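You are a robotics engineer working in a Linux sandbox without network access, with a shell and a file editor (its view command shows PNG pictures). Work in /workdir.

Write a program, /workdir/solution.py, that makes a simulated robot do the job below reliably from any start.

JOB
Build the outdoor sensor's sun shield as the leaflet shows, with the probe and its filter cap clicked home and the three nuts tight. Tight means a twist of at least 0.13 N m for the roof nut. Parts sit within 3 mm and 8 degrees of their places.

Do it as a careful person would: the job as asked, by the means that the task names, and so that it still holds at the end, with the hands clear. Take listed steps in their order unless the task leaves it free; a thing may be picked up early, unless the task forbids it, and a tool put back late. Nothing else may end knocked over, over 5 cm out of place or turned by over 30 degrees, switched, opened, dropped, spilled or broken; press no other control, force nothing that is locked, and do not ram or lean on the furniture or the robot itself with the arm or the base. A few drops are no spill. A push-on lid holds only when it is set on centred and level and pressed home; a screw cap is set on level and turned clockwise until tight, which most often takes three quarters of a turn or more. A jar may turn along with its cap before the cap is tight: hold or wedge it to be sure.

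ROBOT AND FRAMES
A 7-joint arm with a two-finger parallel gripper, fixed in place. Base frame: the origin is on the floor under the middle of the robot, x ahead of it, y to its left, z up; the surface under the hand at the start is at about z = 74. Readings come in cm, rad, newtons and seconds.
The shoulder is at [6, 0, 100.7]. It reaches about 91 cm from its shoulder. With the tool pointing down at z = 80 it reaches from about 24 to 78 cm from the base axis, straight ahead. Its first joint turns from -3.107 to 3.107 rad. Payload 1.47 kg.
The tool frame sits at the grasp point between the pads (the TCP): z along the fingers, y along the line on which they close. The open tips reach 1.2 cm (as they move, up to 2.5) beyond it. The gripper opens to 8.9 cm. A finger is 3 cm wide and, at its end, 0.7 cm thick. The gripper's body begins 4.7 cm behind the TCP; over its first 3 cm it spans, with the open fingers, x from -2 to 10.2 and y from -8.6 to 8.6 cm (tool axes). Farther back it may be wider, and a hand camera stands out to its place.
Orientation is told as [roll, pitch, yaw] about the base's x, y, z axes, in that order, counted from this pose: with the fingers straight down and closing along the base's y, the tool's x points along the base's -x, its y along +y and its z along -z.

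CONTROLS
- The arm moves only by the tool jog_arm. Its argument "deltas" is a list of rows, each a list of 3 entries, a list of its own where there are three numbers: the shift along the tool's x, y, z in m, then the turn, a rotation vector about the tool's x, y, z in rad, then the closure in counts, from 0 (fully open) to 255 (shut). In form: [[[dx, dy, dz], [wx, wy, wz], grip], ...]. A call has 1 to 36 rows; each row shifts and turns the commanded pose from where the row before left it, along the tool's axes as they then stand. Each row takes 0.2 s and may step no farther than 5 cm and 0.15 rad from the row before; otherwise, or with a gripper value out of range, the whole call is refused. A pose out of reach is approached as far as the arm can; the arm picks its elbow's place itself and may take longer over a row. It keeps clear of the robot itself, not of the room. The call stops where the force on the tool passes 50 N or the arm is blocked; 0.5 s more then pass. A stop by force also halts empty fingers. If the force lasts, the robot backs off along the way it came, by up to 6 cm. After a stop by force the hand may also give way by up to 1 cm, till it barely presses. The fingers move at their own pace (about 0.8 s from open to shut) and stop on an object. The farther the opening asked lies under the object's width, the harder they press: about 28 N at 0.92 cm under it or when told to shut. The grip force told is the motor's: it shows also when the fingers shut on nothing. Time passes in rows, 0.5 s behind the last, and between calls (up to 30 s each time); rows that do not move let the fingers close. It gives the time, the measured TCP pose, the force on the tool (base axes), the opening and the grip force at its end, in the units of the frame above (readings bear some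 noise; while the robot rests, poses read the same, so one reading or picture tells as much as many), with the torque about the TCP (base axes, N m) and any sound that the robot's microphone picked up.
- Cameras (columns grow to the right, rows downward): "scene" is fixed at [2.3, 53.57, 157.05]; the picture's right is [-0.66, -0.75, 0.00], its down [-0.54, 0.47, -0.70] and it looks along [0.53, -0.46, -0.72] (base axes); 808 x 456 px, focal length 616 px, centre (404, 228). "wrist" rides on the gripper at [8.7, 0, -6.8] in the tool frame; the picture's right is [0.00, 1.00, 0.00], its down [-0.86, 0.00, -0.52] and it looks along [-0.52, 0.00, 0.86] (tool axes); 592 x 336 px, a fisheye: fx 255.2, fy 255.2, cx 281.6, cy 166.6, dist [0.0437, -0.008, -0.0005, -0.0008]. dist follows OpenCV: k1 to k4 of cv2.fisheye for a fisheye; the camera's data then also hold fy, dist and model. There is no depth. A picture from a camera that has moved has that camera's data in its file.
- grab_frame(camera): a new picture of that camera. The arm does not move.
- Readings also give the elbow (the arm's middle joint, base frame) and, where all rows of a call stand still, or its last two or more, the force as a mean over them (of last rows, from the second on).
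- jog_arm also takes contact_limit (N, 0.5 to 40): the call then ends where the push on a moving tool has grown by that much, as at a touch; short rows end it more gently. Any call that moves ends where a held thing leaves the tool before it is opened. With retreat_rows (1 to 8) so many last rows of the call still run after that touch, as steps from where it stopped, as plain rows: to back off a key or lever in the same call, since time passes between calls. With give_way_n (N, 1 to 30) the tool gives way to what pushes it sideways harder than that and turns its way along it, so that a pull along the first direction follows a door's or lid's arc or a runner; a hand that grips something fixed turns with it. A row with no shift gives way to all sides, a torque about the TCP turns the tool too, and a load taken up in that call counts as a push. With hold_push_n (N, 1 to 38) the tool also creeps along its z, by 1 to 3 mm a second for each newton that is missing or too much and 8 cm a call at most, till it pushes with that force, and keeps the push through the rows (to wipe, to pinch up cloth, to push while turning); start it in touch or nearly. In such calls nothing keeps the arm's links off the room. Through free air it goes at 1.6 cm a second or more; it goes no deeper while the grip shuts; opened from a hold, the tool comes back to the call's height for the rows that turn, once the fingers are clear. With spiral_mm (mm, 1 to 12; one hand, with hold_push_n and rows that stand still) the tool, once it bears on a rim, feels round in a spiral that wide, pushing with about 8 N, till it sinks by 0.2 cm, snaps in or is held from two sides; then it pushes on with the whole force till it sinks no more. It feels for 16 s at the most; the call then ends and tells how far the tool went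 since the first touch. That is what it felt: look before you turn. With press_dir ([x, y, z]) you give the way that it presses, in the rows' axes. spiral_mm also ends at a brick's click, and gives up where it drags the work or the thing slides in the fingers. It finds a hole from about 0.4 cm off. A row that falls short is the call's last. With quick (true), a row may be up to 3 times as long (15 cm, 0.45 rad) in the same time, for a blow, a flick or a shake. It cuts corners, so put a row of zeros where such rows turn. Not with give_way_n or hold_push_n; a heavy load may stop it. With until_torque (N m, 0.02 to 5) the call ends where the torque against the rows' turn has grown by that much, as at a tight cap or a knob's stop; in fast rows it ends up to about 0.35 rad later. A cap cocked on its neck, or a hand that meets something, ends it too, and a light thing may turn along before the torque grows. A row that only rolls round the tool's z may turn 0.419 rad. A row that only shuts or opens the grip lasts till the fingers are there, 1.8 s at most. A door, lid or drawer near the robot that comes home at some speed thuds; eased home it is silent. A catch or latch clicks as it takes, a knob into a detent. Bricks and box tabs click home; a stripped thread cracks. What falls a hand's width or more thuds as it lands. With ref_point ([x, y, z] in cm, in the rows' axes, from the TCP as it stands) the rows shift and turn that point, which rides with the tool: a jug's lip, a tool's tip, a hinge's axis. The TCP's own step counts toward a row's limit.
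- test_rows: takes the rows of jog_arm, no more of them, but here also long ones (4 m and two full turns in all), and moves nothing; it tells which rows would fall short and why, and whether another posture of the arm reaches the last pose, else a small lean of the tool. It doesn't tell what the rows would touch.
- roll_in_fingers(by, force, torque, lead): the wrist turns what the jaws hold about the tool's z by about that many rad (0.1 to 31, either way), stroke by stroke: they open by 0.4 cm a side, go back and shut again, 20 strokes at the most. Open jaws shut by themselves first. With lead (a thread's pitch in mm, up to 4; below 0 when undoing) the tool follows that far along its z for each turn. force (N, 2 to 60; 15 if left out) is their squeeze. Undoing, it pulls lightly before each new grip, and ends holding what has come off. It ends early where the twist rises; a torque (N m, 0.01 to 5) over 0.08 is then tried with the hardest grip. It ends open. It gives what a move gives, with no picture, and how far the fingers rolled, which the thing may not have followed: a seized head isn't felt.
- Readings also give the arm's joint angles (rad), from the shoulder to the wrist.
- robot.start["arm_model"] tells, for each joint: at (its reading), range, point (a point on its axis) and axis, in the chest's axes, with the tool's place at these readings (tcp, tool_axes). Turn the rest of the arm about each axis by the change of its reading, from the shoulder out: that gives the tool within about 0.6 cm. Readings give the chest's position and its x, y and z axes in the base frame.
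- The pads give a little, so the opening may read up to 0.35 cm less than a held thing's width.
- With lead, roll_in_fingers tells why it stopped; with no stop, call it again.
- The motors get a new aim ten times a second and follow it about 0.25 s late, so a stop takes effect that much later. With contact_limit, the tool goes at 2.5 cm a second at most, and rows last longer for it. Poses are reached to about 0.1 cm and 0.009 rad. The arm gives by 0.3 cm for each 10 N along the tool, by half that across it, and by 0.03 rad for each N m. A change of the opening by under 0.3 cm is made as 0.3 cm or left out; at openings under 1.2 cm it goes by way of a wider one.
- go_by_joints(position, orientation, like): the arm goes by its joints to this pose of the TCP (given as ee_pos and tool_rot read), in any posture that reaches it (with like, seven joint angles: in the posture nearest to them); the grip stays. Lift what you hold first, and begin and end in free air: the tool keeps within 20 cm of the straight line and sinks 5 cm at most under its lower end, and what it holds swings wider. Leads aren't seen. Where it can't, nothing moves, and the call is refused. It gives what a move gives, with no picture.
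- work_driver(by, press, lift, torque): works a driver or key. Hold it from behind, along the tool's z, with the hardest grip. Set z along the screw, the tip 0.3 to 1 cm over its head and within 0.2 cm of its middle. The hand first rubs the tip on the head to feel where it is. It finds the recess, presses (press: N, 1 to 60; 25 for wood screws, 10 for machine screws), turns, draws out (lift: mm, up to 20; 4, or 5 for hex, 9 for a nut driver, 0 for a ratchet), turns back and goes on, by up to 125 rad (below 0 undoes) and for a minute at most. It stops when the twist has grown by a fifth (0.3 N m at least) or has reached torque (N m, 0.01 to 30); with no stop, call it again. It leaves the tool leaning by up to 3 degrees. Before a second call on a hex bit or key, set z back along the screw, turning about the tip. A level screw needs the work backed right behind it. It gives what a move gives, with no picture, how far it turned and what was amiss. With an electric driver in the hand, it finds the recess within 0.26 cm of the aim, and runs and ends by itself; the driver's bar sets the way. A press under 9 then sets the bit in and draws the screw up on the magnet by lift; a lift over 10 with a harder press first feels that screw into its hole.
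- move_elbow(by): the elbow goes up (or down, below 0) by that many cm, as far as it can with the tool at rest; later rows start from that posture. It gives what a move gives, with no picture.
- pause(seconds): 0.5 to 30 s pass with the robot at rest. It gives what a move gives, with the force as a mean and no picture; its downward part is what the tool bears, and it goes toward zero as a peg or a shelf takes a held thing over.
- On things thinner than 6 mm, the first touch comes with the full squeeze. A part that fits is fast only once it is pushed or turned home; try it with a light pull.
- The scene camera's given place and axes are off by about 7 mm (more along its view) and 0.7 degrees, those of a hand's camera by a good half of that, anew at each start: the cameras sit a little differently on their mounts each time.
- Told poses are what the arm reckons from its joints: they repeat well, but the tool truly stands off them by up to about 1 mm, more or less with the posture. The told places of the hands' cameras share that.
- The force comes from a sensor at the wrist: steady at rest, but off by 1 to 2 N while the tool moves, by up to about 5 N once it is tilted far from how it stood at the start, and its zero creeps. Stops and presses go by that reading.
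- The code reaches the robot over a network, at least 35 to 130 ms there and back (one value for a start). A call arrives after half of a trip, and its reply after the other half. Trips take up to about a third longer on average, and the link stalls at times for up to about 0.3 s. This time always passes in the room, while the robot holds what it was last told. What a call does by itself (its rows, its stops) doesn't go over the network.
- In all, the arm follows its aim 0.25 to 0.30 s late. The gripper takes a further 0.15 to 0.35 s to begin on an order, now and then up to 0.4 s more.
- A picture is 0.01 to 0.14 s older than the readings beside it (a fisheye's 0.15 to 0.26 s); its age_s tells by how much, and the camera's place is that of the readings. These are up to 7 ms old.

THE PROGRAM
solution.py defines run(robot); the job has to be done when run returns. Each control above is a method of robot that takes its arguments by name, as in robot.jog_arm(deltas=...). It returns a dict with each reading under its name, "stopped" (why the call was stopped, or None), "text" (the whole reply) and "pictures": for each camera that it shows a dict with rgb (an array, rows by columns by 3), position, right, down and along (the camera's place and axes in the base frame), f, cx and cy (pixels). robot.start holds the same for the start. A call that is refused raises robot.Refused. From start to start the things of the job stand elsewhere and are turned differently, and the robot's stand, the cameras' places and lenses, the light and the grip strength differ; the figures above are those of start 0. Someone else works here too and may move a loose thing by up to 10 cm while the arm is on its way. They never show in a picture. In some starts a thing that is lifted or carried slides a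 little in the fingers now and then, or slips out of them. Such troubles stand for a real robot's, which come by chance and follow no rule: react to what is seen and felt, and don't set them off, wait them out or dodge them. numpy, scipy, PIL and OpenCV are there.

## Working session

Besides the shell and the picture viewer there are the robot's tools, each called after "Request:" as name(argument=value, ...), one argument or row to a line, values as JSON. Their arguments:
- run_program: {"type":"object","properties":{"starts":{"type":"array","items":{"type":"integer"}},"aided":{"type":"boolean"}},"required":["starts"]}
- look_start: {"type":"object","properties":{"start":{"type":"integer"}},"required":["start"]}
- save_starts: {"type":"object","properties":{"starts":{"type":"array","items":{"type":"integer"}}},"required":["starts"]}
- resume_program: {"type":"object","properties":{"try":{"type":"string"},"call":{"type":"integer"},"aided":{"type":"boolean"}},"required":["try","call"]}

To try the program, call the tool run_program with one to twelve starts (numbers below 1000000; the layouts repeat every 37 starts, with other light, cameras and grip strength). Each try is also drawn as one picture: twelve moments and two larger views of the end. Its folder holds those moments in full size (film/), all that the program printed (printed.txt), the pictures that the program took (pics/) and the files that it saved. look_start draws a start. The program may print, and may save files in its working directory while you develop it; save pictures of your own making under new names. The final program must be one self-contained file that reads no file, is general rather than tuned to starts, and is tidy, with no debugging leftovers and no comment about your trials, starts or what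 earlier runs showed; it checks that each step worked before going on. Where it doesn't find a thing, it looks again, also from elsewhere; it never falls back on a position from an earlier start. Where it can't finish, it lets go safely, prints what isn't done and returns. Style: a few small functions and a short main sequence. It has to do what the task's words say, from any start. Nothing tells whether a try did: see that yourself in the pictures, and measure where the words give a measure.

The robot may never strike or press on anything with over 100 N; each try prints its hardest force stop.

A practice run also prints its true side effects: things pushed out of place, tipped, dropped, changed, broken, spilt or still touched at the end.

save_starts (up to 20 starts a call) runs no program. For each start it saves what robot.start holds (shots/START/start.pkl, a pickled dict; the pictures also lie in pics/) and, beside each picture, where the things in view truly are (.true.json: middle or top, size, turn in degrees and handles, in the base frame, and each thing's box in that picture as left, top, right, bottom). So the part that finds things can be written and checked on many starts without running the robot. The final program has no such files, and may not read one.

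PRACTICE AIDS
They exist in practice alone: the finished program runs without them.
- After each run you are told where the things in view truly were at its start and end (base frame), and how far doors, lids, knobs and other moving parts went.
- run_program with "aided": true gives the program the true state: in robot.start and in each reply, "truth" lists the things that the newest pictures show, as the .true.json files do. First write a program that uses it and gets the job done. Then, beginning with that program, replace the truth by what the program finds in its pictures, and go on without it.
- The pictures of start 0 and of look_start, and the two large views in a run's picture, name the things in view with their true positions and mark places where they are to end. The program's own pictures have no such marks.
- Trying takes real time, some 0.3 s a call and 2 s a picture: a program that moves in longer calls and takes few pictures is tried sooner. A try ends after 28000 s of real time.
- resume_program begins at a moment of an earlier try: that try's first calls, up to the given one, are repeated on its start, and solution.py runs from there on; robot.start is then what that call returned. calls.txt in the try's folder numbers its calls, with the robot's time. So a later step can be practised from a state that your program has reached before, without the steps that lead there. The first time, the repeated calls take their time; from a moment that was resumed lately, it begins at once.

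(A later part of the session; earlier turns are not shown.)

```bash
cd /workdir; cat src/c_*.py src/d_*.py
```

```text
# ---------------------------------------------------------------- finding things

def play(across, up, tilt, yaw):
    """Spreads of a pose for fit(): cm across and up, degrees of tilt and yaw."""
    return np.array([across, across, up, tilt * DEG, tilt * DEG, yaw * DEG]) + 1e-5


def level_grid(centre, span, cell):
    steps = np.arange(-round(span / cell), round(span / cell) + 1) * cell
    return centre + np.stack(np.meshgrid(steps, steps, [0.0]), -1)[:, :, 0]


def circle(radius, height, count=24):
    return radius * toward(np.linspace(0, 2 * np.pi, count, endpoint=False)) + (0, 0, height)


def apart(first, second):
    return norm(np.subtract(first, second)[..., :2], axis=-1)


def paint(mask, outlines):
    for outline in outlines:
        cv2.fillConvexPoly(mask, cv2.convexHull(np.int32(np.round(outline * 8))), 1, shift=3)
    return mask


def slices(thing, shrink=0.0):
    """The thing as convex slices, each given by the points of its two circles."""
    for piece in thing.pieces:
        heights = np.clip(piece.heights, piece.heights[0] + shrink, piece.heights[-1] - shrink)
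        circles = [carry(thing.pose, piece.at + circle(*place)) for place in zip(piece.radii - shrink, heights)]
        yield from (np.vstack(circles[k:k + 2]) for k in np.flatnonzero(np.diff(heights)))


def open_pixels(view, things):
    """1 where the picture shows neither these things, nor the fingers, nor the lens's rim."""
    outlines = [view.project(points) for thing in things for points in slices(thing)]
    mask = paint(np.zeros(view.rgb.shape[:2], np.uint8), outlines)
    if view.tool is not None:
        for low, high in hand_boxes(view.opening)[:-2]:
            paint(mask, [view.project(carry(view.tool, list(itertools.product(*np.linspace(low, high, 4).T))))])
        mask[norm(np.indices(mask.shape)[::-1].T - view.centre, axis=-1).T > 280] = 1
    mask[[0, -1]] = mask[:, [0, -1]] = 1
    return np.float32(1 - cv2.dilate(mask, np.ones((5, 5))))


@functools.lru_cache(8)
def tints(view):
    """Per pixel, from -1 (no) to 1 (yes): whether it is board green, orange or ochre, black, or blue."""
    red, green, blue = np.moveaxis(cv2.GaussianBlur(view.rgb, (0, 0), 0.7), -1, 0)
    greenness, warmth = (green - red) / (green + red + 10), (red - blue) / (red + blue + 20)
    blueness = np.minimum((blue - green) / (blue + green + 20) - 0.14, greenness) / 0.06
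    board = np.minimum((greenness - 0.13) / 0.05, -blueness)
    shade = green / np.median(green[board > 1]) if np.any(board > 1) else green / 90
    black = np.min([np.maximum(-board, (0.3 - shade) / 0.1), (1 - shade) / 0.15, (0.15 - warmth) / 0.08], 0)
    signs = dict(board=board, warm=(warmth - 0.22) / 0.1, black=np.maximum(black, blueness), blue=blueness)
    return {name: np.clip(sign, -1, 1) for name, sign in signs.items()}


def filling(view, part):
    """How well the picture shows a small part's colour where the part is expected, from -1 to 1."""
    mask = paint(np.zeros(view.rgb.shape[:2], np.float32), map(view.project, slices(part, 0.1))) * open_pixels(view, [])
    return np.sum(mask * tints(view)['warm' if part.kind in ('cap', 'sleeve') else 'black']) / (mask.sum() + 1)


def laid_flat(views, images, grid):
    return [sample(image, view.project(grid)) for view, image in zip(views, images)]


def shade_of(view, thing, radius, height):
    return np.median(sample(view.rgb, view.project(carry(thing.pose, circle(radius, height))))[..., 0])


def nearest_view(views, point):
    return max(views, key=lambda view: view.sees(point + 4 * toward(THIRDS)).sum() - norm(view.eye - point) / 100)


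def find_board(views, around):
    """The green board's frame, x pointing away from the robot, and its half sizes."""
    grid = level_grid((*around[:2], BOARD), 66, 0.15)
    votes = sum(sample(tints(view)['board'] * open_pixels(view, []), view.project(grid))
                / norm(grid - view.eye, axis=-1) ** 4 for view in views)
    green = cv2.morphologyEx(np.uint8(votes > 0), cv2.MORPH_OPEN, np.ones((9, 9)))
    count, labels, stats, _ = cv2.connectedComponentsWithStats(cv2.dilate(green, np.ones((15, 15))))
    if count < 2 or stats[1:, 4].max() < 25000:
        return None
    cells = grid[(labels == 1 + stats[1:, 4].argmax()) & (green > 0), :2]
    corners = cv2.boxPoints(cv2.minAreaRect(np.float32(cells)))
    depth, length = sorted([corners[1] - corners[0], corners[2] - corners[1]], key=norm)
    centre = corners.mean(0)
    frame = pose((*centre, BOARD), (0, 0, bearing(depth * np.sign(depth @ centre))))
    return frame, np.array([norm(depth), norm(length)]) / 2 + 0.15


def find_circles(views, radius, centre, span, hidden=()):
    """(strength, middle) of the level circles of this radius around the centre, at its height."""
    cell, best = 0.25, 0
    grid, offsets = level_grid(centre, span + radius, cell), level_grid(0, radius + 1, cell)
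    band = np.exp(-((norm(offsets, axis=-1) - radius) / 0.25) ** 2)
    double = 2 * np.arctan2(offsets[..., 1], offsets[..., 0])
    for view in views:
        flat, seen = laid_flat([view] * 2, (view.rgb, open_pixels(view, hidden)), grid)
        slopes = (cv2.Scharr(flat, -1, 1, 0) + 1j * cv2.Scharr(flat, -1, 0, 1)) / 32
        edges = (slopes ** 2).sum(-1) / ((np.abs(slopes) ** 2).sum(-1) + 12 ** 2) * seen
        best = np.maximum(best, (cv2.filter2D(edges.real, -1, band * np.cos(double))
                                 + cv2.filter2D(edges.imag, -1, band * np.sin(double))) / band.sum())
    peaks = (best > 0.3) & (best == cv2.dilate(best, np.ones((21, 21)))) & (apart(grid, centre) < span)
    return sorted(zip(best[peaks], grid[peaks]), key=lambda found: -found[0])


def find_turn(views, thing, blockers=None):
    """The turn about its axis that brings a disc's holes, or the foot's rods, onto those in the pictures."""
    options = [Thing(thing.kind, thing.pose @ spin(angle)) for angle in np.arange(-60, 60, 2) * DEG]
    best = max(options, key=lambda option: agreement(views, option, blockers, option.pieces[1:]))
    return best.pose @ inv(thing.pose)


def find_discs(views, centre, span, bench):
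    """The loose rings, the shut louvre and the roof around the centre."""
    found, discs = [], []
    for kind in ('ring', 'roof'):
        circles = find_circles(views, SHAPES[kind][0].radii[0], (*centre[:2], BOARD + 0.2), span, bench.built)
        found += [(strength, middle, kind) for strength, middle in circles if bench.beyond(middle) < 1]
    for _, middle, kind in sorted(found, key=lambda option: -option[0]):
        disc, view = Thing(kind, pose((*middle[:2], BOARD))), nearest_view(views, middle)
        if any(apart(other.middle, middle) < 4 for other in discs + bench.built):
            continue
        if kind == 'ring' and shade_of(view, disc, 1.2, 2.4) > 0.75 * shade_of(view, disc, 4.6, 1.0):
            disc = Thing('shut louvre', disc.pose)
        fit([view], [([disc], play(0.5, 0.02, 3, 0))], bench.built, (4, 3, 2))
        disc.pose = find_turn([view], disc) @ disc.pose
        fit([view], [([disc], play(0.2, 0.02, 3, 5))], bench.built, (2, 1.5))
        if agreement([view], disc, bench.built) > 0.3:
            discs.append(disc)
    return discs


def fit_stack(views, built, motion, blockers=()):
    """Fits the foot and its top part, starting from this motion: how well the pictures show them, and the motion."""
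    stack = [Thing(thing.kind, motion @ thing.pose) for thing in built]
    shown = stack[:1] + [thing for thing in stack[1:] if thing.kind in DISCS or len(stack) < 4][-1:]
    blockers = [thing for thing in (*stack, *blockers) if thing not in shown]
    fit(views, [(shown, play(0.3, 0.06, 0.1, 2))], blockers, (4, 3, 2, 1.5, 1.5))
    return agreement(views, stack[0], shown + blockers), stack[0].pose @ inv(built[0].pose)


def find_foot(views, built, span):
    """Moves the foot, with all that is built on it, to where the pictures show it; tells whether they do."""
    foot, top, options = built[0], [thing for thing in built if thing.kind in DISCS][-1], []
    radius, height = (4.59, 1.78) if top is foot else (top.pieces[0].radii[0], 0.2)
    centre = carry(top.pose, (0, 0, height))
    for _, middle in find_circles(views, radius, centre, span)[:3]:
        for start in level_grid(middle - centre, 0.7 * (top is not foot), 0.7).reshape(-1, 3):
            disc = Thing(top.kind, pose(start) @ top.pose)
            disc.pieces = disc.pieces[:1]
            fit(views, [([disc], play(0.5, 0, 0, 0))], (), (5, 4, 3, 2))
            options.append((agreement(views, disc, []), disc.pose @ inv(top.pose)))
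    share, motion = max(options, key=lambda option: option[0], default=(0, None))
    if share > 0.25:
        stack = [Thing(thing.kind, motion @ thing.pose) for thing in built]
        turned = find_turn(views, stack[0], [thing for thing in stack if thing.kind in DISCS][1:][-1:]) @ motion
        fits = [fit_stack(views, built, start) for start in (motion, turned)]
        share, motion = fits[int(fits[1][0] > fits[0][0] + 0.03)]
    if share > 0.25:
        move(built, motion)
    return share > 0.25


def resting(kind, place, tilt, heading=0.0):
    """A small part at rest with its middle over the place: upright (tilt 0), lying, or upside down."""
    part = Thing(kind, pose(place, (0, 0, heading)) @ pose(turn=(0, tilt, 0)) @ pose(-SHAPES[kind][0].middle))
    part.pose = raised(part.pose, part.radius if part.lying else part.height / 2)
    if kind == 'probe' and not part.lying:
        part.pose, part.pieces = raised(part.pose, 0.2), part.pieces + SHAPES['holder']
    return part


def best_match(views, signs, options, spot):
    """Shifts each option over the flattened pictures; gives the one that best fills its tint, and how well."""
    cell, best = 0.1, (0, 0, None)
    span, leeway = (7, 3) if options[0].kind == 'probe' else (3.5, 1.2)
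    sheets, shifts = laid_flat(views, signs, level_grid(spot, span + leeway, cell)), level_grid(0, leeway, cell)
    for thing in options:
        scores, area, parts = 0, 1, list(slices(thing, 0.08))
        for view, sheet in zip(views, sheets):
            shadows = [view.eye + (points - view.eye) * (spot[2] - view.eye[2]) / (points[:, 2:] - view.eye[2])
                       for points in parts]
            mask = paint(np.zeros((2 * round(span / cell) + 1,) * 2, np.float32),
                         [(shadow - spot + span)[:, :2] / cell for shadow in shadows])
            scores = scores + cv2.matchTemplate(sheet, mask, cv2.TM_CCORR)
            area = area + cv2.matchTemplate(np.abs(sheet), mask, cv2.TM_CCORR)
        top = np.unravel_index(scores.argmax(), scores.shape)
        if scores[top] > best[0]:
            best, thing.pose = (scores[top], scores[top] / area[top], thing), pose(shifts[top]) @ thing.pose
    return best[2], best[1]


def kinds_at(view, tint, spot):
    """The kinds of small part that the colours around the spot allow."""
    pixels = view.project(level_grid(spot, 1.0 if tint == 'warm' else 5.5, 0.1))
    if tint == 'black':
        near_blue = np.sum(sample(tints(view)['blue'], pixels) > 0) > 20
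        return ['probe'] * int(near_blue) + ['nut', 'peg']
    weights = np.maximum(sample(tints(view)['warm'], pixels).ravel(), 1e-6)
    red, green, blue = np.average(sample(view.rgb, pixels).reshape(-1, 3), 0, weights)
    return ['sleeve' if red - green > 0.52 * (red - blue) else 'cap']


def attitudes(kind):
    """The (tilt, heading) pairs in which a small part can rest and look different."""
    turn = {'peg': 0, 'cap': 180, 'sleeve': 180}.get(kind, 360)
    return [(0, 0)] + [(np.pi / 2, heading * DEG) for heading in range(0, turn, 15)] + [(np.pi, 0)] * (kind == 'nut')


def find_small(views, centre, span, bench, known):
    """The probe, the cap, the sleeves, the nuts and empty pegs around the centre."""
    grid, things = level_grid((*centre[:2], BOARD + 0.3), span, 0.2), []
    inside = (apart(grid, centre) < span) & (bench.beyond(grid) < 0)
    for tint in ('warm', 'black'):
        hidden = bench.built + (known + things) * (tint == 'black')
        signs = [tints(view)[tint] * open_pixels(view, hidden) for view in views]
        votes = cv2.GaussianBlur(sum(laid_flat(views, signs, grid)), (0, 0), 1.5) * inside
        for _ in range(16):
            if votes.max() < 0.3:
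                break
            spot = grid[np.unravel_index(votes.argmax(), votes.shape)]
            votes[apart(grid, spot) < 1] = 0
            floors = set(bench.surface(level_grid(spot, 1.2, 1.2)).ravel())
            options = [resting(kind, (*spot[:2], floor), *attitude) for floor in floors
                       for kind in kinds_at(nearest_view(views, spot), tint, spot) for attitude in attitudes(kind)]
            thing, fill = best_match(views, signs, options, spot)
            if fill > 0.4:
                things.append(thing)
                signs = [sign * open_pixels(view, [thing]) for view, sign in zip(views, signs)]
                votes = np.minimum(votes, cv2.GaussianBlur(sum(laid_flat(views, signs, grid)), (0, 0), 1.5))
    return things


def find_mouth(view, cap):
    """Makes the cap's mouth its lower end, if the picture shows which end that is."""
    facing = unit(view.eye - cap.middle) @ cap.axis
    inner, outer = (carry(cap.pose, np.vstack([circle(radius, cap.height * (facing > 0)) for radius in radii]))
                    for radii in ((0.15, 0.3, 0.45), (0.6, 0.7)))
    red = cv2.GaussianBlur(view.rgb[..., 0], (0, 0), 1)
    shade = np.percentile(sample(red, view.project(inner)), 15) / np.percentile(sample(red, view.project(outer)) + 1, 85)
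    note('mouth', facing, shade)
    if abs(facing) > 0.65 and not 0.38 < shade < 0.52 and view.sees(inner[:48], owner=cap).all():
        cap.pose, cap.either_way = cap.reversed().pose if (shade < 0.45) == (facing > 0) else cap.pose, False


# ---------------------------------------------------------------- the arm

def hand(heading, lean=0.0):
    """The tool's attitude: fingers down, camera toward heading; lean lifts the camera's side."""
    return spin(heading) @ pose(turn=(0, -lean, 0)) @ np.diag([1.0, -1, -1, 1])


def heading_of(tool):
    return bearing(tool[:3, 1]) + np.pi / 2


class Arm:
    """The robot's controls in terms of poses.

    aim is the commanded pose and pose the measured one; held is the part in the fingers, with
    its pose in the tool frame; load is the force and the torque on the tool.
    """

    def __init__(self, robot):
        self.robot, self.mount, self.closure, self.held, self.clicks = robot, np.zeros(6), 0, None, 0
        model, chest = robot.start['arm_model'], robot.start['chest position']
        self.zero, self.limits = np.array(model['at']), np.array(model['range']) + (0.12, -0.12)
        self.points, self.axes = np.add(model['point'], chest), unit(np.array(model['axis']))
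        self.end = pose(np.add(model['tcp'], chest))
        self.end[:3, :3] = Rotation.from_matrix(np.transpose(model['tool_axes'])).as_matrix()
        self.read(robot.start)

    def read(self, reply, aim=None):
        """Takes in a reply and tells whether the call ran to its end."""
        self.reply, self.joints, self.opening = reply, np.array(reply['joint angles']), reply['width']
        self.load = np.r_[reply['ft_force'], reply['moment']]
        self.clicks += 'snap' in str(reply.get('heard'))
        self.pose = pose(reply['ee_pos'], Rotation.from_euler('xyz', reply['tool_rot']).as_rotvec()) @ hand(np.pi)
        whole = not reply['stopped'] and not any(name.startswith('out of reach') for name in reply)
        self.aim = aim if whole and aim is not None else self.pose
        if self.held and self.opening < 0.4:
            self.held = None
            raise Retry('it slipped out of the fingers')
        return whole

    def chain(self, joints):
        """The tool's pose and each joint's point and axis at these joint angles."""
        frame, points, axes = np.eye(4), [], []
        for point, axis, angle in zip(self.points, self.axes, joints - self.zero):
            points.append(carry(frame, point)), axes.append(frame[:3, :3] @ axis)
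            step = pose(point, axis * angle)
            step[:3, 3] -= step[:3, :3] @ point
            frame = frame @ step
        return frame @ self.end, np.array(points), np.array(axes)

    def solve(self, goal, seed=None):
        """Joint angles for the goal with the elbow up and the wrist as straight as may be, or None."""
        if norm(goal[:3, 3] - 24.7 * goal[:3, 2] - self.points[1]) > 73:
            return None
        swing, found = bearing(goal[:3, 3] - 20 * goal[:3, 2] - self.points[0]), []
        wrists = ((0, 0.8), (0, -0.6), (1.5, 0.8), (-1.5, 0.8))
        for joints in map(np.array, [(swing, 0.2, 0, 1.9, *wrist, 0) for wrist in wrists] if seed is None else [seed]):
            for count in range(45):
                tool, points, axes = self.chain(joints)
                error = np.r_[(goal - tool)[:3, 3] / 30, turn_of(goal @ inv(tool))]
                slopes = np.vstack([np.cross(axes, tool[:3, 3] - points).T / 30, axes.T])
                undo = slopes.T @ inv(slopes @ slopes.T + 1e-3 * np.eye(6))
                ease = -joints * (0, 0, 0.3, 0, 0.1, 0, 0) * (count < 30 and seed is None)
                step = undo @ error + (np.eye(7) - undo @ slopes) @ ease
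                joints = joints + step / max(1, np.abs(step).max() / 0.5)
                joints[:6] = np.clip(joints[:6], *self.limits[:6].T)
                if np.abs(step).max() < 1e-3:
                    break
            joints[6] = wrap(joints[6])
            if norm(error) < 3e-3 and abs(joints[6]) < self.limits[6, 1]:
                found.append(joints)
                if abs(joints[2]) < 0.4:
                    break
        return min(found, key=lambda joints: abs(joints[2]), default=None)

    def swing(self, goal, joints):
        angles = Rotation.from_rotvec(turn_of(goal @ hand(np.pi).T)).as_euler('xyz')
        try:
            reply = self.robot.go_by_joints(position=goal[:3, 3].tolist(), orientation=angles.tolist(),
                                            like=joints.tolist())
        except self.robot.Refused:
            return False
        return self.read(reply, goal)

    def slide(self, goal, step=2.0, **stops):
        """Moves the tool along a straight line, step cm a row, and tells whether it got there."""
        start = self.aim
        shift, turn = (goal - start)[:3, 3], turn_of(inv(start) @ goal)
        count = int(max(norm(shift) / step, norm(turn) / 0.14)) + 1
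        path = [pose(shift * share) @ start @ pose(turn=turn * share) for share in np.linspace(0, 1, count + 1)]
        rows = [[(frame[:3, :3].T @ shift / count / 100).tolist(), (turn / count).tolist(), self.closure]
                for frame in path[:-1]]
        return all(self.read(self.robot.jog_arm(deltas=rows[k:k + 36], **stops), path[min(k + 36, count)])
                   for k in range(0, count, 36))

    def rise(self, by, step=2.0, **stops):
        return self.slide(raised(self.aim, by), step, **stops)

    def creep(self, goal):
        """Comes down on the goal in short moves, each making good what the one before fell short."""
        for left in (0.5, 0.2, 0, 0, 0):
            if left or apart(goal[:3, 3], self.pose[:3, 3]) > 0.025 or abs(goal[2, 3] - self.pose[2, 3]) > 0.1:
                if not self.slide(raised(goal, left) @ inv(self.pose) @ self.aim, 0.3, contact_limit=5):
                    break
        return norm((goal - self.pose)[:3, 3]) < 0.3

    def press(self, force, depth):
        """Presses straight down, harder and harder, until it clicks or has the force or the depth; then eases off."""
        rest, clicks, start, slack = self.load[2], self.clicks, self.pose, self.aim
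        while self.clicks == clicks and self.load[2] - rest < force and start[2, 3] - self.pose[2, 3] < depth:
            plumb = raised(start, self.pose[2, 3] - start[2, 3] - 0.22)
            if not self.slide(plumb @ inv(self.pose) @ self.aim, 0.1):
                break
        self.slide(raised(slack, self.pose[2, 3] - start[2, 3]), 0.3)
        for _ in range(3):
            if abs(self.load[2] - rest) > 2.5:
                self.rise((self.load[2] - rest) / 28, 0.3)

    def let_down(self, floor, step):
        """Lowers the tool to this height, yielding to what pushes it aside or twists it; tells whether it got there."""
        rest, touched = self.load, False
        for _ in range(14):
            push, left = self.load - rest, self.pose[2, 3] - floor
            if left < 0.15 or push[2] > 8:
                break
            if touched or norm(push[:3]) > 2:
                aside = 0.05 * unit(push[:2]) * (norm(push[:2]) > 0.7)
                twist = 0.008 * np.sign(push[5]) * (abs(push[5]) > 0.04)
                self.slide(pose((*aside, -0.18)) @ about(self.aim[:3, 3], (0, 0, twist)) @ self.aim, 0.1)
                touched = False
            else:
                touched = not self.rise(-left, step, contact_limit=5)
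        return self.pose[2, 3] - floor < 0.25

    def grip(self, opening):
        self.closure, self.held = int(np.clip(round(255 * (1 - opening / 8.89)), 0, 255)), None
        self.rise(0)

    def look(self):
        picture = self.robot.grab_frame(camera='wrist')['pictures']['wrist']
        return View(picture, self.mount, self.pose, self.opening)
```

```bash
cd /workdir; cat src/e_*.py src/f_*.py
```

```text
# ---------------------------------------------------------------- the bench and the ways over it

class Bench:
    """What is known of the table: the board, the loose parts, the pegs and the holder that are fixed to it,
    the foot with what is built on it, and the tool poses at which a grasp failed."""

    def __init__(self, frame, half):
        self.frame, self.half = frame, half
        self.loose, self.fixed, self.built, self.failed = [], [], [], []

    @property
    def things(self):
        return self.loose + self.fixed + self.built

    def surface(self, points):
        return np.where(np.all(np.abs(carry(inv(self.frame), points)[..., :2]) < self.half, -1), BOARD, TABLE)

    def beyond(self, points):
        """How far the points lie outside the work area: the board and the table beside and before it."""
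        x, y, _ = np.moveaxis(carry(inv(self.frame), points), -1, 0)
        return np.max([x - self.half[0] + 0.5, np.abs(y) - self.half[1] - 4, -x - self.half[0] - 20], 0)

    def headroom(self, points):
        """The least height of the points over the ground, which is taken to rise behind and beside the board."""
        x, y, _ = carry(inv(self.frame), points).T
        bank = np.maximum(1.8 * (x - self.half[0] - 2), np.minimum(2 * (np.abs(y) - self.half[1] - 4), 13))
        return np.min(points[:, 2] - np.maximum(self.surface(points), TABLE + bank))

    def rim_near(self, point):
        near = np.clip(carry(inv(self.frame), point)[:2] + np.arange(-6, 6, 0.3)[:, None], -self.half, self.half)
        sides = [np.where(np.arange(2) == k, side * self.half, near) for k in range(2) for side in (-1, 1)]
        return carry(self.frame, np.pad(np.vstack(sides), ((0, 0), (0, 1)), constant_values=-0.1))

    def gaps(self, tool, opening, held=None, skip=None):
        """The room that the hand, with a held part, has to the ground, to the board's rim and to things."""
        boxes = hand_boxes(opening)
        corners = carry(tool, [corner for box in boxes for corner in itertools.product(*box.T)])
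        corners[32:, 2] -= 0.7
        rooms = [self.headroom(np.vstack([corners, carry(tool, held.skin())]) if held else corners)]
        skins = [thing.skin() for thing in self.things if thing is not skip and apart(thing.middle, tool[:3, 3]) < 28]
        for points in (self.rim_near(tool[:3, 3]), np.vstack(skins + [np.zeros((1, 3))])):
            local = carry(inv(tool), points)[:, None]
            rooms.append(norm(np.maximum(np.maximum(boxes[:, 0] - local, local - boxes[:, 1]), 0), axis=-1).min())
            if held:
                solid = Piece([(held.radius, 0), (held.radius, held.height)])
                rooms[-1] = min(rooms[-1], solid.gap(carry(inv(tool @ held.pose), points)).min())
        return rooms

    def crowding(self, tool, opening, skip=None):
        """A cost that grows as the hand comes near things; infinite where it would touch."""
        ground, rim, things = self.gaps(tool, opening, skip=skip)
        return 0.15 / rim + 0.6 / things if ground > 0.08 and rim > 0.15 and things > 0.2 else np.inf

    def wrist_is_clear(self, points):
        """Whether the wrist, given the joints' points, keeps off the table and the things on it."""
        links = np.linspace(points[3], points[4], 6)[3:]
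        skins = np.vstack([thing.skin() for thing in self.things] + [np.zeros((1, 3))])
        return links[:, 2].min() > BOARD + 5.5 and norm(skins[:, None] - links, axis=-1).min() > 6

    def hides(self, point, eye):
        """Whether the foot, with what is built on it, stands between the point and the eye."""
        sight = np.linspace(point, eye, 30)
        return any(np.any((apart(sight, foot.middle) < 6.5) & (sight[:, 2] < BOARD + ROD_TOP))
                   for foot in self.built[:1] if apart(point, foot.middle) > 6)

    def free_spots(self, near, radius):
        """Places on the board, within easy reach, that have room for a part of this radius; the best first."""
        spots = carry(self.frame, level_grid(0, 40, 2)).reshape(-1, 3)
        spots = spots[np.all(np.abs(carry(inv(self.frame), spots)[:, :2]) < self.half - max(radius, 4.5) - 1, -1)]
        room = np.min([apart(spots, thing.middle) - thing.radius - 3 * (thing.kind == 'foot')
                       for thing in self.things], 0) - radius
        cost = apart(spots, near) / 12 - np.minimum(room, 3 if radius > 3 else 7) + np.maximum(apart(spots, 0) - 66, 0)
        cost[room < 0.8] = np.inf
        while cost.min() < np.inf:
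            yield spots[cost.argmin()]
            cost[apart(spots, spots[cost.argmin()]) < 6] = np.inf

    def take_stock(self, views, centre, span):
        """Replaces what was known around the centre by what the views show there."""
        seen = [thing for thing in self.loose if apart(thing.middle, centre) < span - 1
                and any(view.sees(thing.middle[None], self.built)[0] for view in views)]
        kept = [thing for thing in self.loose if thing not in seen]
        found = find_discs(views, centre, span, self)
        found += find_small(views, centre, span, self, kept + self.fixed + found)
        self.loose = found + [thing for thing in kept
                              if all(apart(thing.middle, new.middle) > max(thing.radius, new.radius) for new in found)]


class Pilot:
    """Brings the hand over the bench without touching anything."""

    def __init__(self, arm, bench):
        self.arm, self.bench = arm, bench

    def reachable(self, options, lift=4):
        """Yields, cheapest first, those (cost, tool pose, ...) options that the arm can take up and leave upward."""
        for option in sorted((option for option in options if option[0] < np.inf), key=lambda option: option[0]):
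            joints = self.arm.solve(option[1])
            if (joints is not None and self.bench.wrist_is_clear(self.arm.chain(joints)[1])
                    and self.arm.solve(raised(option[1], lift), joints) is not None):
                yield option

    def room(self, tool):
        return min(self.bench.gaps(tool, self.arm.opening, self.arm.held))

    def swing_is_clear(self, start, end, margin):
        chains = map(self.arm.chain, np.linspace(start, end, 3 + int(np.abs(end - start).max() / 0.06)))
        return all(self.room(tool) > margin and self.bench.wrist_is_clear(points) for tool, points, _ in chains)

    def places_over(self, tool, joints, margin):
        """(height, joint angles) of the poses straight over the tool's that have this much room."""
        for height in (0, 3, 6, 10, 15, 21, 27):
            joints = self.arm.solve(raised(tool, height), joints)
            if joints is None:
                break
            if self.room(raised(tool, height)) > margin:
                yield height, joints

    def travel(self, tool, above=0.0):
        """Goes to so far above this pose: rises as needed, swings over by the joints and comes down."""
        arm, joints, goal = self.arm, self.arm.solve(tool), raised(tool, above)
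        for margin in () if joints is None else (4, 8, 12, 1.5) if arm.held else (1.5, 4, 8):
            ways = itertools.product(self.places_over(arm.aim, arm.joints, margin),
                                     self.places_over(goal, joints, margin))
            for (lift, start), (drop, end) in sorted(ways, key=lambda way: np.hypot(way[0][0], way[1][0])):
                if self.swing_is_clear(start, end, margin):
                    if (not lift or arm.rise(lift)) and arm.swing(raised(goal, drop), end):
                        return not drop or arm.slide(goal, contact_limit=8)
                    break
        return False

    def view_of(self, point, distance, heading, unlike=None):
        """Looks at the point from about this heading; from another side than the unlike view, if given."""
        options = []
        for turn, lean, far in itertools.product(np.arange(-150, 181, 30) * DEG, (0, 20, 40, 55), (1, 1.3, 1.7)):
            attitude = hand(heading + turn, lean * DEG)
            eye = point - carry(attitude, (-0.36, 0, 0.933)) * distance * far
            tool = pose(eye) @ attitude @ pose((-8.7, 0, 6.8))
            alike = 0 if unlike is None else max(0, 0.6 - norm(unit(eye - point) - unit(unlike.eye - point)))
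            options.append((abs(turn) / 3 + lean / 40 + 2 * far + 2 * self.bench.hides(point, eye) + 5 * alike, tool))
        clear = (tool for _, tool in self.reachable(options) if self.room(tool) > 2)
        if not any(map(self.travel, itertools.islice(clear, 4))):
            raise GiveUp('the arm finds no place to look from')
        return self.arm.look()


# ---------------------------------------------------------------- ways to hold a part

Grasp = collections.namedtuple('Grasp', 'cost tool opening width detours')
HEADINGS = np.arange(0, 360, 15) * DEG
LAYING = ((0, 0), (0, 1.1), (0, -1.1), (15, -0.6), (30, -0.3), (45, 0), (58, 0.2))


def pinch(point, heading, lean, along, down, width):
    """The tool pose whose lowest pad corner lies along toward the heading and down below the point."""
    corner = np.array([-1.5 * np.sign(lean), 0, tip_reach(width)])
    return pose(point + along * toward(heading) - (0, 0, down)) @ hand(heading, lean * DEG) @ pose(-corner)


def disc_holds(disc):
    """Louvres by the collar, with the fingers clear of the holes, and the roof by its knob."""
    piece = disc.pieces[0]
    point, width = np.array([0, 0, piece.heights[-2] + 0.13]), 2 * piece.radii[-1]
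    for heading in THIRDS + 60 * DEG:
        yield disc.pose @ pinch(point, heading, 0, 0 if disc.kind == 'roof' else -0.8, 0, width), width, 0
    outward = bearing(disc.middle) - bearing(disc.pose[:3, 0])
    for turn, lean in itertools.product((0, -20, 20, -45, 45), (15, 25, 35, 45, 55)):
        along = np.tan(lean * DEG) * 0.3 - 0.3 / np.tan(lean * DEG)
        tool = pinch(point, outward + turn * DEG, lean, max(along, -0.6), 0, width)
        yield disc.pose @ tool, width, 1 + lean / 100 + abs(turn) / 300


def lying_holds(part):
    """Leaning toward the part's top, so that a quarter turn sets it upright; else from above, to lay it anew."""
    width, down, top = 2 * part.radius, part.radius - 0.15, bearing(part.axis)
    point = carry(part.pose, (0, 0, {'nut': 1.65, 'probe': 3.9}.get(part.kind, part.height / 2)))
    for heading in (top, top + np.pi)[:1 + part.either_way]:
        if part.kind == 'nut':
            yield pinch(point, heading, -30, 1.12, down, width), width, 1
        else:
            yield pinch(point, heading, -30, 0.58 * down, down, width), width, 0
    for heading, (lean, along) in itertools.product((top, top + np.pi), LAYING):
        detours = 2 + lean / 200 + abs(along) / 20
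        yield pinch(point, heading, lean, along, down, width), width, detours
        yield pinch(part.middle, heading + np.pi / 2, lean, along, down, part.height), part.height, detours + 0.2


def standing_holds(part):
    """From above, except what goes between the rods or has to be turned over: that from the side."""
    width, top, upright = 2 * part.radius, part.middle + (0, 0, part.height / 2), part.axis[2] > 0
    for heading in HEADINGS:
        if part.kind == 'probe':
            yield pinch(top, heading, 60, -0.55, 4.1, width), width, 0
            continue
        if part.kind == 'sleeve' or part.kind == 'nut' and upright:
            depths = (1.1, 0.6) if part.kind == 'sleeve' else (0.75,)
            for lean, aside, down in itertools.product((0, -12, -24), (0, 0.8, -0.8), depths):
                tool = pose(top - (0, 0, down)) @ hand(heading, lean * DEG) @ pose((aside, 0, -tip_reach(width)))
                yield tool, width, abs(lean) / 200 + abs(aside) / 15 + 0.2 * (depths[0] - down)
            continue
        yield pinch(top, heading, 0, 0, 0.75, width), width, 3
        if not upright:
            yield pinch(top, heading, 65, -0.1, part.height - 0.15, width), width, 2
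        elif part.kind == 'cap':
            yield pinch(top, heading, 60, -0.55, part.height - 0.15, width), width, 0


def grasps(bench, part, direct=False):
    """The ways to take the part. detours counts how often it has to be put down before it can be fitted."""
    holds = (disc_holds if part.kind in DISCS else lying_holds if part.lying else standing_holds)(part)
    holds = [hold for hold in holds if not direct or hold[2] < 1]
    for (tool, width, detours), spare in itertools.product(holds, (1.6, 0.7)):
        awkward = abs(wrap(heading_of(tool) - bearing(part.middle))) / 10 + 0.3 / spare
        failures = sum(norm((tool - failed)[:3] * (3, 3, 3, 1)) < 3 for failed in bench.failed)
        cost = 3 * detours + 2 * failures + awkward + bench.crowding(tool, width + spare, part)
        yield Grasp(cost, tool, width + spare, width, int(detours))


def upright_lean(held):
    """The lean of the hand at which the held part stands upright."""
    return np.arctan2(held.axis[0], -held.axis[2])


def as_gripped(part, tool):
    """The part in the tool frame, once the pads have centred and squared it."""
    held = Thing(part.kind, inv(tool) @ part.pose)
    if part.either_way and held.axis[2] > 0:
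        held = held.reversed()
    if part.kind not in DISCS and abs(held.axis[1]) < 0.7:
        held.pose = pose(held.middle) @ inv(hand(0, upright_lean(held))) @ pose(-held.pieces[0].middle)
    held.pose[1, 3] -= held.middle[1]
    return held


def settings(held, spot):
    """(cost, tool pose, the part at rest) for the ways to put the held part down on the spot."""
    across, upright = abs(held.axis[1]) > 0.7, upright_lean(held)
    turns = (0,) if held.kind in DISCS else (90, -90) if held.kind == 'probe' else (0, 90, -90)
    for heading, lean in itertools.product(HEADINGS[::2], [0] if across else wrap(upright + np.array(turns) * DEG)):
        if -37 * DEG < lean < 67 * DEG:
            tool = hand(heading, lean)
            part = Thing(held.kind, tool @ held.pose)
            tool = pose(spot - (*part.middle[:2], part.skin()[:, 2].min() if part.lying else part.pose[2, 3])) @ tool
            pads = carry(tool, [(side, 0, tip_reach(2 * held.radius)) for side in (-1.5, 1.5)])
            fall = max(spot[2] + 0.1 - pads[:, 2].min(), 0)
            if fall < (1.3 if part.lying else 0.15):
                yield fall + abs(lean) / 10, raised(tool, fall), Thing(held.kind, tool @ held.pose)
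```

```bash
cd /workdir; cat src/g_*.py
```

```text
# ---------------------------------------------------------------- the job

SURVEY = ((0, 40, 0), (16, 38, 0), (8, 32, 110), (-8, 32, -110), (-16, 38, 0))
MOUNT_PLAY = np.array([0.4, 0.4, 0.6, 0.008, 0.008, 0.008])
RELEASE = 0.55
FEELING = [(0, 0), (1, 0), (-1, 0), (0, 1), (0, -1), (2, 0), (-2, 0), (1, 1), (-1, -1), (1, -1), (-1, 1)]
ENTERED = {'probe': 0.25, 'cap': 0.5, 'sleeve': 0.6}
LEDGES = {'probe': 5.0, 'cap': 2.2}


class Job:
    def __init__(self, robot):
        self.arm, pictures = Arm(robot), robot.start['pictures']
        views = [View(pictures['scene']), View(pictures['wrist'], self.arm.mount, self.arm.pose, self.arm.opening)]
        board = find_board(views, self.arm.pose[:3, 3])
        if board is None:
            board = find_board([View(robot.grab_frame(camera='scene')['pictures']['scene'])], self.arm.pose[:3, 3])
        if board is None:
            raise GiveUp('the board is not to be seen')
        self.bench = Bench(*board)
        self.pilot, self.origin, self.rounds = Pilot(self.arm, self.bench), None, 0

    @property
    def foot(self):
        return self.bench.built[0]

    def overview(self):
        """Pictures of the whole board, each time from other places, and the foot as they show it."""
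        bench = self.bench
        built = bench.built or [Thing('foot', bench.frame.copy())]
        for _ in range(3):
            shift, self.rounds = (0, -8, 5)[self.rounds % 3], self.rounds + 1
            views = [self.pilot.view_of(carry(bench.frame, (shift, y, 0)), far,
                                        bearing(bench.frame[:3, 0]) + (turn + 4 * shift) * DEG)
                     for y, far, turn in SURVEY]
            if find_foot(views, built, 14 if bench.built else 30):
                bench.built = built
                return views
        raise GiveUp('the foot is not to be seen')

    def take_stock(self):
        self.bench.take_stock(self.overview(), self.bench.frame[:3, 3], 55)

    def get_to_know(self):
        """Finds the foot and the parts, and corrects the camera's mount on them."""
        arm, bench, views = self.arm, self.bench, self.overview()
        discs = find_discs(views, bench.frame[:3, 3], 50, bench)
        groups = [([disc], play(0.5, 0, 0, 3)) for disc in discs + [self.foot] if disc.axis[2] > 0.995]
        fit(views, groups, bench.built, (6, 5, 4, 3, 2, 1.5), MOUNT_PLAY)
        find_foot(views, bench.built, 3)
        fit(views, groups, bench.built, (2, 1.5, 1.5), MOUNT_PLAY)
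        note('mount', arm.mount * [1, 1, 1, 100, 100, 100])
        above = pose((*self.foot.middle[:2], BOARD + ROD_TOP + 4.5))
        around = [arm.look() for turn in (-110, 0, 110) if self.pilot.travel(above @ hand(turn * DEG))]
        if len(around) == 3 and self.see_foot(around[1]):
            fit(around, [([self.foot], play(0.3, 0.02, 0.1, 2))], (), (3, 2, 1.5, 1.5), MOUNT_PLAY / 4)
        bench.frame, bench.half = find_board(views, bench.frame[:3, 3]) or (bench.frame, bench.half)
        bench.take_stock(views, bench.frame[:3, 3], 55)

    def next_of(self, kind, near, handicap=0):
        """The nearest loose part of this kind; one that lies on its side counts as so much farther."""
        return min((thing for thing in self.bench.loose if thing.kind == kind), default=None,
                   key=lambda thing: apart(thing.middle, near) + handicap * thing.lying)

    def find(self, kind):
        """A loose part of this kind, as close pictures show it."""
        bench, pilot = self.bench, self.pilot
        for _ in range(5):
            part = self.next_of(kind, self.arm.pose[:3, 3], 100)
            if part:
                views = [pilot.view_of(part.middle, 22 if kind in DISCS else 19, bearing(part.middle))]
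                if kind not in DISCS:
                    views.append(pilot.view_of(part.middle, 19, heading_of(self.arm.pose), views[0]))
                bench.take_stock(views, part.middle, 11)
                seen = self.next_of(kind, part.middle)
                if seen and apart(seen.middle, part.middle) < 3:
                    self.refit(views, seen)
                    return seen, views
                if seen and apart(seen.middle, part.middle) < 11:
                    continue
            self.take_stock()
        raise GiveUp(f'no {kind} is to be seen')

    def refit(self, views, part):
        """Fits a loose part to the pictures and tells whether the last of them shows it there."""
        spread = play(0.3, 0.05, 2, 5) if part.kind in DISCS else play(0.2, 0.02, 0.1, 5 * part.lying)
        others = [thing for thing in self.bench.things if apart(thing.middle, part.middle) < 14]
        fit(views, [([part], spread)], others, (4, 3, 2, 1.5))
        note('refit', part.kind, part.middle, agreement(views[-1:], part, others), filling(views[-1], part))
        return agreement(views[-1:], part, others) > 0.3 or part.kind not in DISCS and filling(views[-1], part) > 0.25

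    def hover(self, kind):
        """Brings the open fingers over a part of this kind; gives the part and the way to take it."""
        arm, (part, views) = self.arm, self.find(kind)
        for _ in range(4):
            if kind == 'cap':
                find_mouth(views[-1], part)
            grasp = next(self.pilot.reachable(grasps(self.bench, part)), None)
            if grasp is None:
                raise Retry('the fingers cannot get at it')
            note('grasp', grasp.cost, grasp.detours, part.either_way, heading_of(grasp.tool) / DEG)
            if abs(arm.opening - grasp.opening) > 0.3:
                arm.grip(grasp.opening)
            if norm(turn_of(inv(arm.pose) @ grasp.tool)) < 0.2 and apart(arm.pose[:3, 3], grasp.tool[:3, 3]) < 1:
                return part, grasp
            if not self.pilot.travel(raised(grasp.tool, 3.5)):
                raise Retry('there is no way to it')
            views = [arm.look()]
            if not self.refit(views, part):
                raise Retry('it is not where it was')
        raise Retry('it does not keep still')

    def pick(self, kind):
        """Takes a part of this kind; tells whether it is held in the way in which it can be fitted."""
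        arm, bench, (part, grasp) = self.arm, self.bench, self.hover(kind)
        down = arm.slide(raised(grasp.tool, 0.9), 0.5, contact_limit=5) and arm.creep(grasp.tool)
        if down:
            arm.grip(0)
        if not down or abs(arm.opening - grasp.width) > 0.3:
            bench.failed.append(grasp.tool)
            arm.grip(grasp.opening)
            arm.rise(4)
            raise Retry('the fingers did not close on it' if down else 'the fingers met something')
        bench.loose.remove(part)
        if kind in ('probe', 'sleeve') and not part.lying:
            bench.fixed.append(Thing('holder' if kind == 'probe' else 'peg', part.pose))
        arm.held, self.origin = as_gripped(part, arm.pose), part.middle
        arm.rise(1.5, 0.5)
        arm.rise(2.5)
        self.see_held(arm.look())
        return not grasp.detours and arm.held.axis[2] < 0

    def see_held(self, view):
        """Measures how the part sits in the fingers, and gives it as it now is in the base frame."""
        arm, kind = self.arm, self.arm.held.kind
        steady, slid = (Thing(kind, arm.pose @ arm.held.pose) for _ in range(2))
        for part, frame, spread, reaches in (
                (steady, steady.pose, play(0.2, 0.1, 1, 3) if kind in DISCS else play(0.1, 0.02, 0.1, 0), (4, 3)),
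                (slid, arm.pose, (0.4, 0.03, 0.4, 0.3 * DEG, 8 * DEG, 5 * DEG * (kind in DISCS) + 1e-3), (12, 9, 6, 4))):
            axes = np.kron(np.eye(2), frame[:3, :3]) * spread
            fit([view], [([part], axes @ axes.T)], (), reaches + (2, 1.5, 1.5))
        part = slid if agreement([view], slid, []) > agreement([view], steady, []) + 0.15 else steady
        note('held', part is slid, *[w for p in (steady, slid) for w in (agreement([view], p, []), (inv(arm.pose @ arm.held.pose) @ p.pose)[:3, 3], np.arccos(min(1, p.axis @ (arm.pose @ arm.held.pose)[:3, 2])) / DEG)])
        if kind == 'cap':
            find_mouth(view, part)
        arm.held.pose = inv(arm.pose) @ part.pose
        return part

    def put_down(self):
        """Sets the held part on a free spot, so that it is easier to take next."""
        arm, bench, held = self.arm, self.bench, self.arm.held
        options, opening = [], arm.opening + 1.2
        for spot in itertools.islice(bench.free_spots(self.origin, held.radius), 3):
            for cost, tool, part in settings(held, spot):
                options.append((cost + len(options) / 100 + bench.crowding(tool, opening), tool, part))
        ranked = []
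        for cost, tool, part in itertools.islice(self.pilot.reachable(options), 14):
            then = next(self.pilot.reachable(grasps(bench, part)), None)
            ranked.append((cost + (then.cost if then else 99), tool, part))
            if then and not then.detours and not part.lying:
                break
        for _, tool, part in sorted(ranked, key=lambda option: option[0])[:3]:
            if self.pilot.travel(raised(tool, 2)):
                if arm.slide(raised(tool, 0.4), 0.5, contact_limit=4):
                    arm.rise(-0.45, 0.12, contact_limit=3)
                arm.grip(opening)
                arm.rise(3)
                bench.loose.append(part)
                return
        raise GiveUp(f'there is no place to put the {held.kind} down')

    def see_foot(self, view, blockers=()):
        """Measures where the foot stands, and tells whether the picture shows it there."""
        built, before = self.bench.built, self.foot.pose
        move(built, pose((*before[:2, 3], BOARD), (0, 0, bearing(before[:3, 0]))) @ inv(before))
        shown = [Thing(thing.kind, thing.pose) for thing in
                 built[:1] + [thing for thing in built[1:] if thing.kind in DISCS or len(built) < 4][-1:]]
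        blockers = [thing for thing in (*built, *blockers) if not any(thing.pose is seen.pose for seen in shown)]
        fit([view], [(shown, play(0.3, 0.06, 0.1, 2))], blockers, (4, 3, 2, 1.5, 1.5))
        share = agreement([view], shown[0], shown + blockers)
        note('foot', share, shown[0].pose[:3, 3], (shown[0].pose - before)[:3, 3], turn_of(shown[0].pose @ inv(before)) / DEG)
        if share > 0.25:
            move(built, shown[0].pose @ inv(self.foot.pose))
        return share > 0.25

    def over(self, seat, height):
        """The tool pose at which the held part is this high over its seat."""
        return raised(self.foot.pose @ seat, height) @ inv(self.arm.held.pose)

    def sight(self):
        """Measures the held part and the foot in one picture."""
        view = self.arm.look()
        if not self.see_foot(view, [self.see_held(view)]):
            raise Retry('the foot is not where it was')

    def approach(self, seat, entry):
        """Brings the held part over its seat, from the best side; gives the seat turned to suit."""
        arm, bench, kind = self.arm, self.bench, self.arm.held.kind
        lowest, options = 0 if kind in LEDGES else entry - 0.8, []
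        probe = bench.built[-1] if kind == 'cap' else None
        for turn in HEADINGS if kind in ('sleeve', 'nut') else THIRDS:
            tool = self.over(seat @ spin(turn), lowest)
            hidden = bench.hides(carry(tool, arm.held.middle), carry(tool, (8.7, 0, -6.8)))
            awkward = abs(wrap(heading_of(tool) - bearing(self.foot.middle))) / 5
            options.append((bench.crowding(tool, arm.opening, probe) + awkward + hidden, tool, seat @ spin(turn)))
        for cost, _, seat in itertools.islice(self.pilot.reachable(options), 3):
            if self.pilot.travel(self.over(seat, ROD_TOP + 1.2 - seat[2, 3])):
                break
        else:
            raise Retry('it cannot be brought to its place')
        note('place', cost, heading_of(arm.pose) / DEG)
        self.sight()
        if kind in LEDGES:
            if bench.crowding(self.over(seat, 0), arm.opening, probe) == np.inf or arm.held.axis[2] > 0:
                raise Retry('it sits askew in the fingers')
            arm.slide(self.over(seat, ROD_TOP + 0.8 - seat[2, 3]), 0.5)
            if not arm.slide(self.over(seat, entry + 1.2), contact_limit=5):
                raise Retry('the fingers met the rods')
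            self.sight()
        return seat

    def thread_on(self, seat, entry):
        """Lowers the held part until it has entered, feeling around where it bears on a rim."""
        arm, kind, hint = self.arm, self.arm.held.kind, np.zeros(3)
        spots = [carry(spin(heading_of(arm.pose)), (*spot, 0)) * (0.15 if kind in LEDGES else 0.09) for spot in FEELING]
        for count in range(11):
            if count % 5 == 4:
                self.sight()
            arm.creep(pose(hint + spots[0]) @ self.over(seat, entry + 0.3))
            rest = arm.force
            free = arm.rise(-1.0, 0.12, contact_limit=7 if kind in LEDGES else 3)
            depth, push = self.over(seat, entry)[2, 3] - arm.pose[2, 3], (arm.force - rest) * (1, 1, 0)
            note('feel', free, (arm.pose - self.over(seat, entry))[:3, 3], arm.force - rest)
            if self.has_caught() if kind == 'nut' else free or depth > ENTERED.get(kind, np.inf):
                return
            arm.slide(self.over(seat, entry + 0.9), 0.3, contact_limit=6)
            if norm(push) > 2:
                hint = hint + 0.07 * unit(push)
            elif len(spots) > 1:
                spots.pop(0)
        raise Retry('it does not go on')

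    def has_caught(self):
        """Gives the nut the start of a turn and pulls lightly, twice; tells whether the thread holds it."""
        arm = self.arm
        axis = pose((arm.pose @ arm.held.pose)[:3, 3])
        arm.slide(axis @ spin(-0.5) @ inv(axis) @ arm.aim)
        return not any(arm.rise(0.6, 0.06, contact_limit=3) for _ in range(2))

    def let_go(self, seat):
        part = Thing(self.arm.held.kind, self.foot.pose @ seat)
        self.arm.grip(self.arm.opening + RELEASE)
        self.bench.built.append(part)
        return part

    def click_home(self, seat, clicks):
        """Presses the probe or the cap home: in the fingers, and if that is not enough, on its ledge."""
        arm = self.arm
        if arm.clicks == clicks:
            arm.press(20, arm.pose[2, 3] - self.over(seat, -0.25)[2, 3])
        note('pressed', arm.clicks - clicks, (arm.pose - self.over(seat, 0))[:3, 3])
        part = self.let_go(seat)
        for _ in range(2):
            if arm.clicks == clicks:
                ledge = pinch(carry(part.pose, (0, 0, LEDGES[part.kind])), heading_of(arm.pose), 60, -0.25, -0.9, 0)
                arm.rise(ledge[2, 3] + 0.7 - arm.pose[2, 3], 0.5)
                arm.creep(ledge)
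                arm.grip(0)
                arm.press(43, 1.3)
                note('ledge', arm.clicks - clicks, (arm.pose - ledge)[:3, 3], arm.opening)
                arm.grip(2 * part.radius + RELEASE)
        return arm.clicks > clicks

    def lower(self, seat, entry):
        """Lets the part down along the rods as far as the hand has room, and lets it go."""
        arm = self.arm
        height = next((height for height in np.arange(0, entry, 0.1)
                       if self.bench.crowding(self.over(seat, height), arm.opening + RELEASE) < np.inf), entry)
        arm.rise(min(self.over(seat, height)[2, 3] - arm.pose[2, 3], 0), 0.4, contact_limit=6)
        self.let_go(seat)
        return True

    def tighten(self, seat):
        arm = self.arm
        top = carry(arm.pose @ arm.held.pose, (0, 0, arm.held.height))
        self.let_go(seat)
        arm.slide(pinch(top, heading_of(arm.pose), 0, 0, 0.75, 2.0), 0.1)
        for _ in range(6):
            arm.read(arm.robot.roll_in_fingers(by=14, force=15, torque=0.17, lead=0.8))
            note('roll', arm.reply['text'][-900:])
            if arm.reply['stopped']:
                break
        return True

    def is_seated(self):
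        """Backs off and tells whether the picture shows the last part in its place."""
        built = self.bench.built
        self.arm.rise(6, 1.0, contact_limit=8)
        view = self.arm.look()
        self.see_foot(view)
        seen = Thing(built[-1].kind, built[-1].pose)
        fit([view], [([seen], play(0.03, 0.5, 1, 1))], built[:-1])
        note('placed', seen.kind, agreement([view], seen, built[:-1]), (inv(built[-1].pose) @ seen.pose)[:3, 3])
        return agreement([view], seen, built[:-1]) > 0.3 and norm(seen.middle - built[-1].middle) < 0.4

    def fit_part(self, kind, seat, entry):
        seat, clicks = self.approach(seat, entry), self.arm.clicks
        self.thread_on(seat, entry)
        if kind in LEDGES:
            fast = self.click_home(seat, clicks)
        else:
            fast = self.tighten(seat) if kind == 'nut' else self.lower(seat, entry)
        if not self.is_seated() and not (fast and kind in ('probe', 'cap', 'nut')):
            self.bench.built.pop()
            raise Retry('it is not in its place')
        if not fast:
            raise GiveUp(f'the {kind} does not go home')

    def build(self, kind, seat, entry):
        unsure = False
        for _ in range(9):
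            try:
                if self.arm.held:
                    self.put_down()
                if unsure:
                    self.take_stock()
                unsure = False
                if self.pick(kind):
                    return self.fit_part(kind, seat, entry)
            except Retry as trouble:
                print(f'{kind}: {trouble}; looking again')
                unsure = True
        raise GiveUp(f'the {kind} could not be fitted')

    def withdraw(self):
        """Puts down what is still in the fingers and takes the hand clear of everything."""
        with contextlib.suppress(Retry, GiveUp, self.arm.robot.Refused):
            if self.arm.held:
                self.put_down()
            self.arm.rise(max(BOARD + ROD_TOP + 10 - self.arm.pose[2, 3], 0), contact_limit=8)


def leaflet():
    """The leaflet's steps: each part, its seat on the foot, and how far over the seat it starts to enter."""
    def on_rods(kind, height, places=((0, 0, 0),)):
        return [(kind, raised(pose(place), height), ROD_TOP - height) for place in places]

    rods = ROD_CIRCLE * toward(THIRDS)
    steps = [('probe', pose((0, 0, 2.0)), 1.0), ('cap', pose((0, 0, 7.0)), 1.2)]
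    for level in range(7):
        steps += on_rods('ring' if level < 6 else 'shut louvre', 1.8 + 1.6 * level)
    return steps + on_rods('sleeve', 13.0, rods) + on_rods('roof', 14.0) + on_rods('nut', 15.2, rods)


def run(robot):
    steps, job = leaflet(), None
    try:
        job = Job(robot)
        job.get_to_know()
        while steps:
            job.build(*steps[0])
            steps.pop(0)
        print('The sun shield is built.')
    except (GiveUp, robot.Refused) as trouble:
        print(f'Stopped, as {trouble}. Not fitted:', ', '.join(kind for kind, _, _ in steps))
    if job:
        job.withdraw()


def note(*words):
    pass
```

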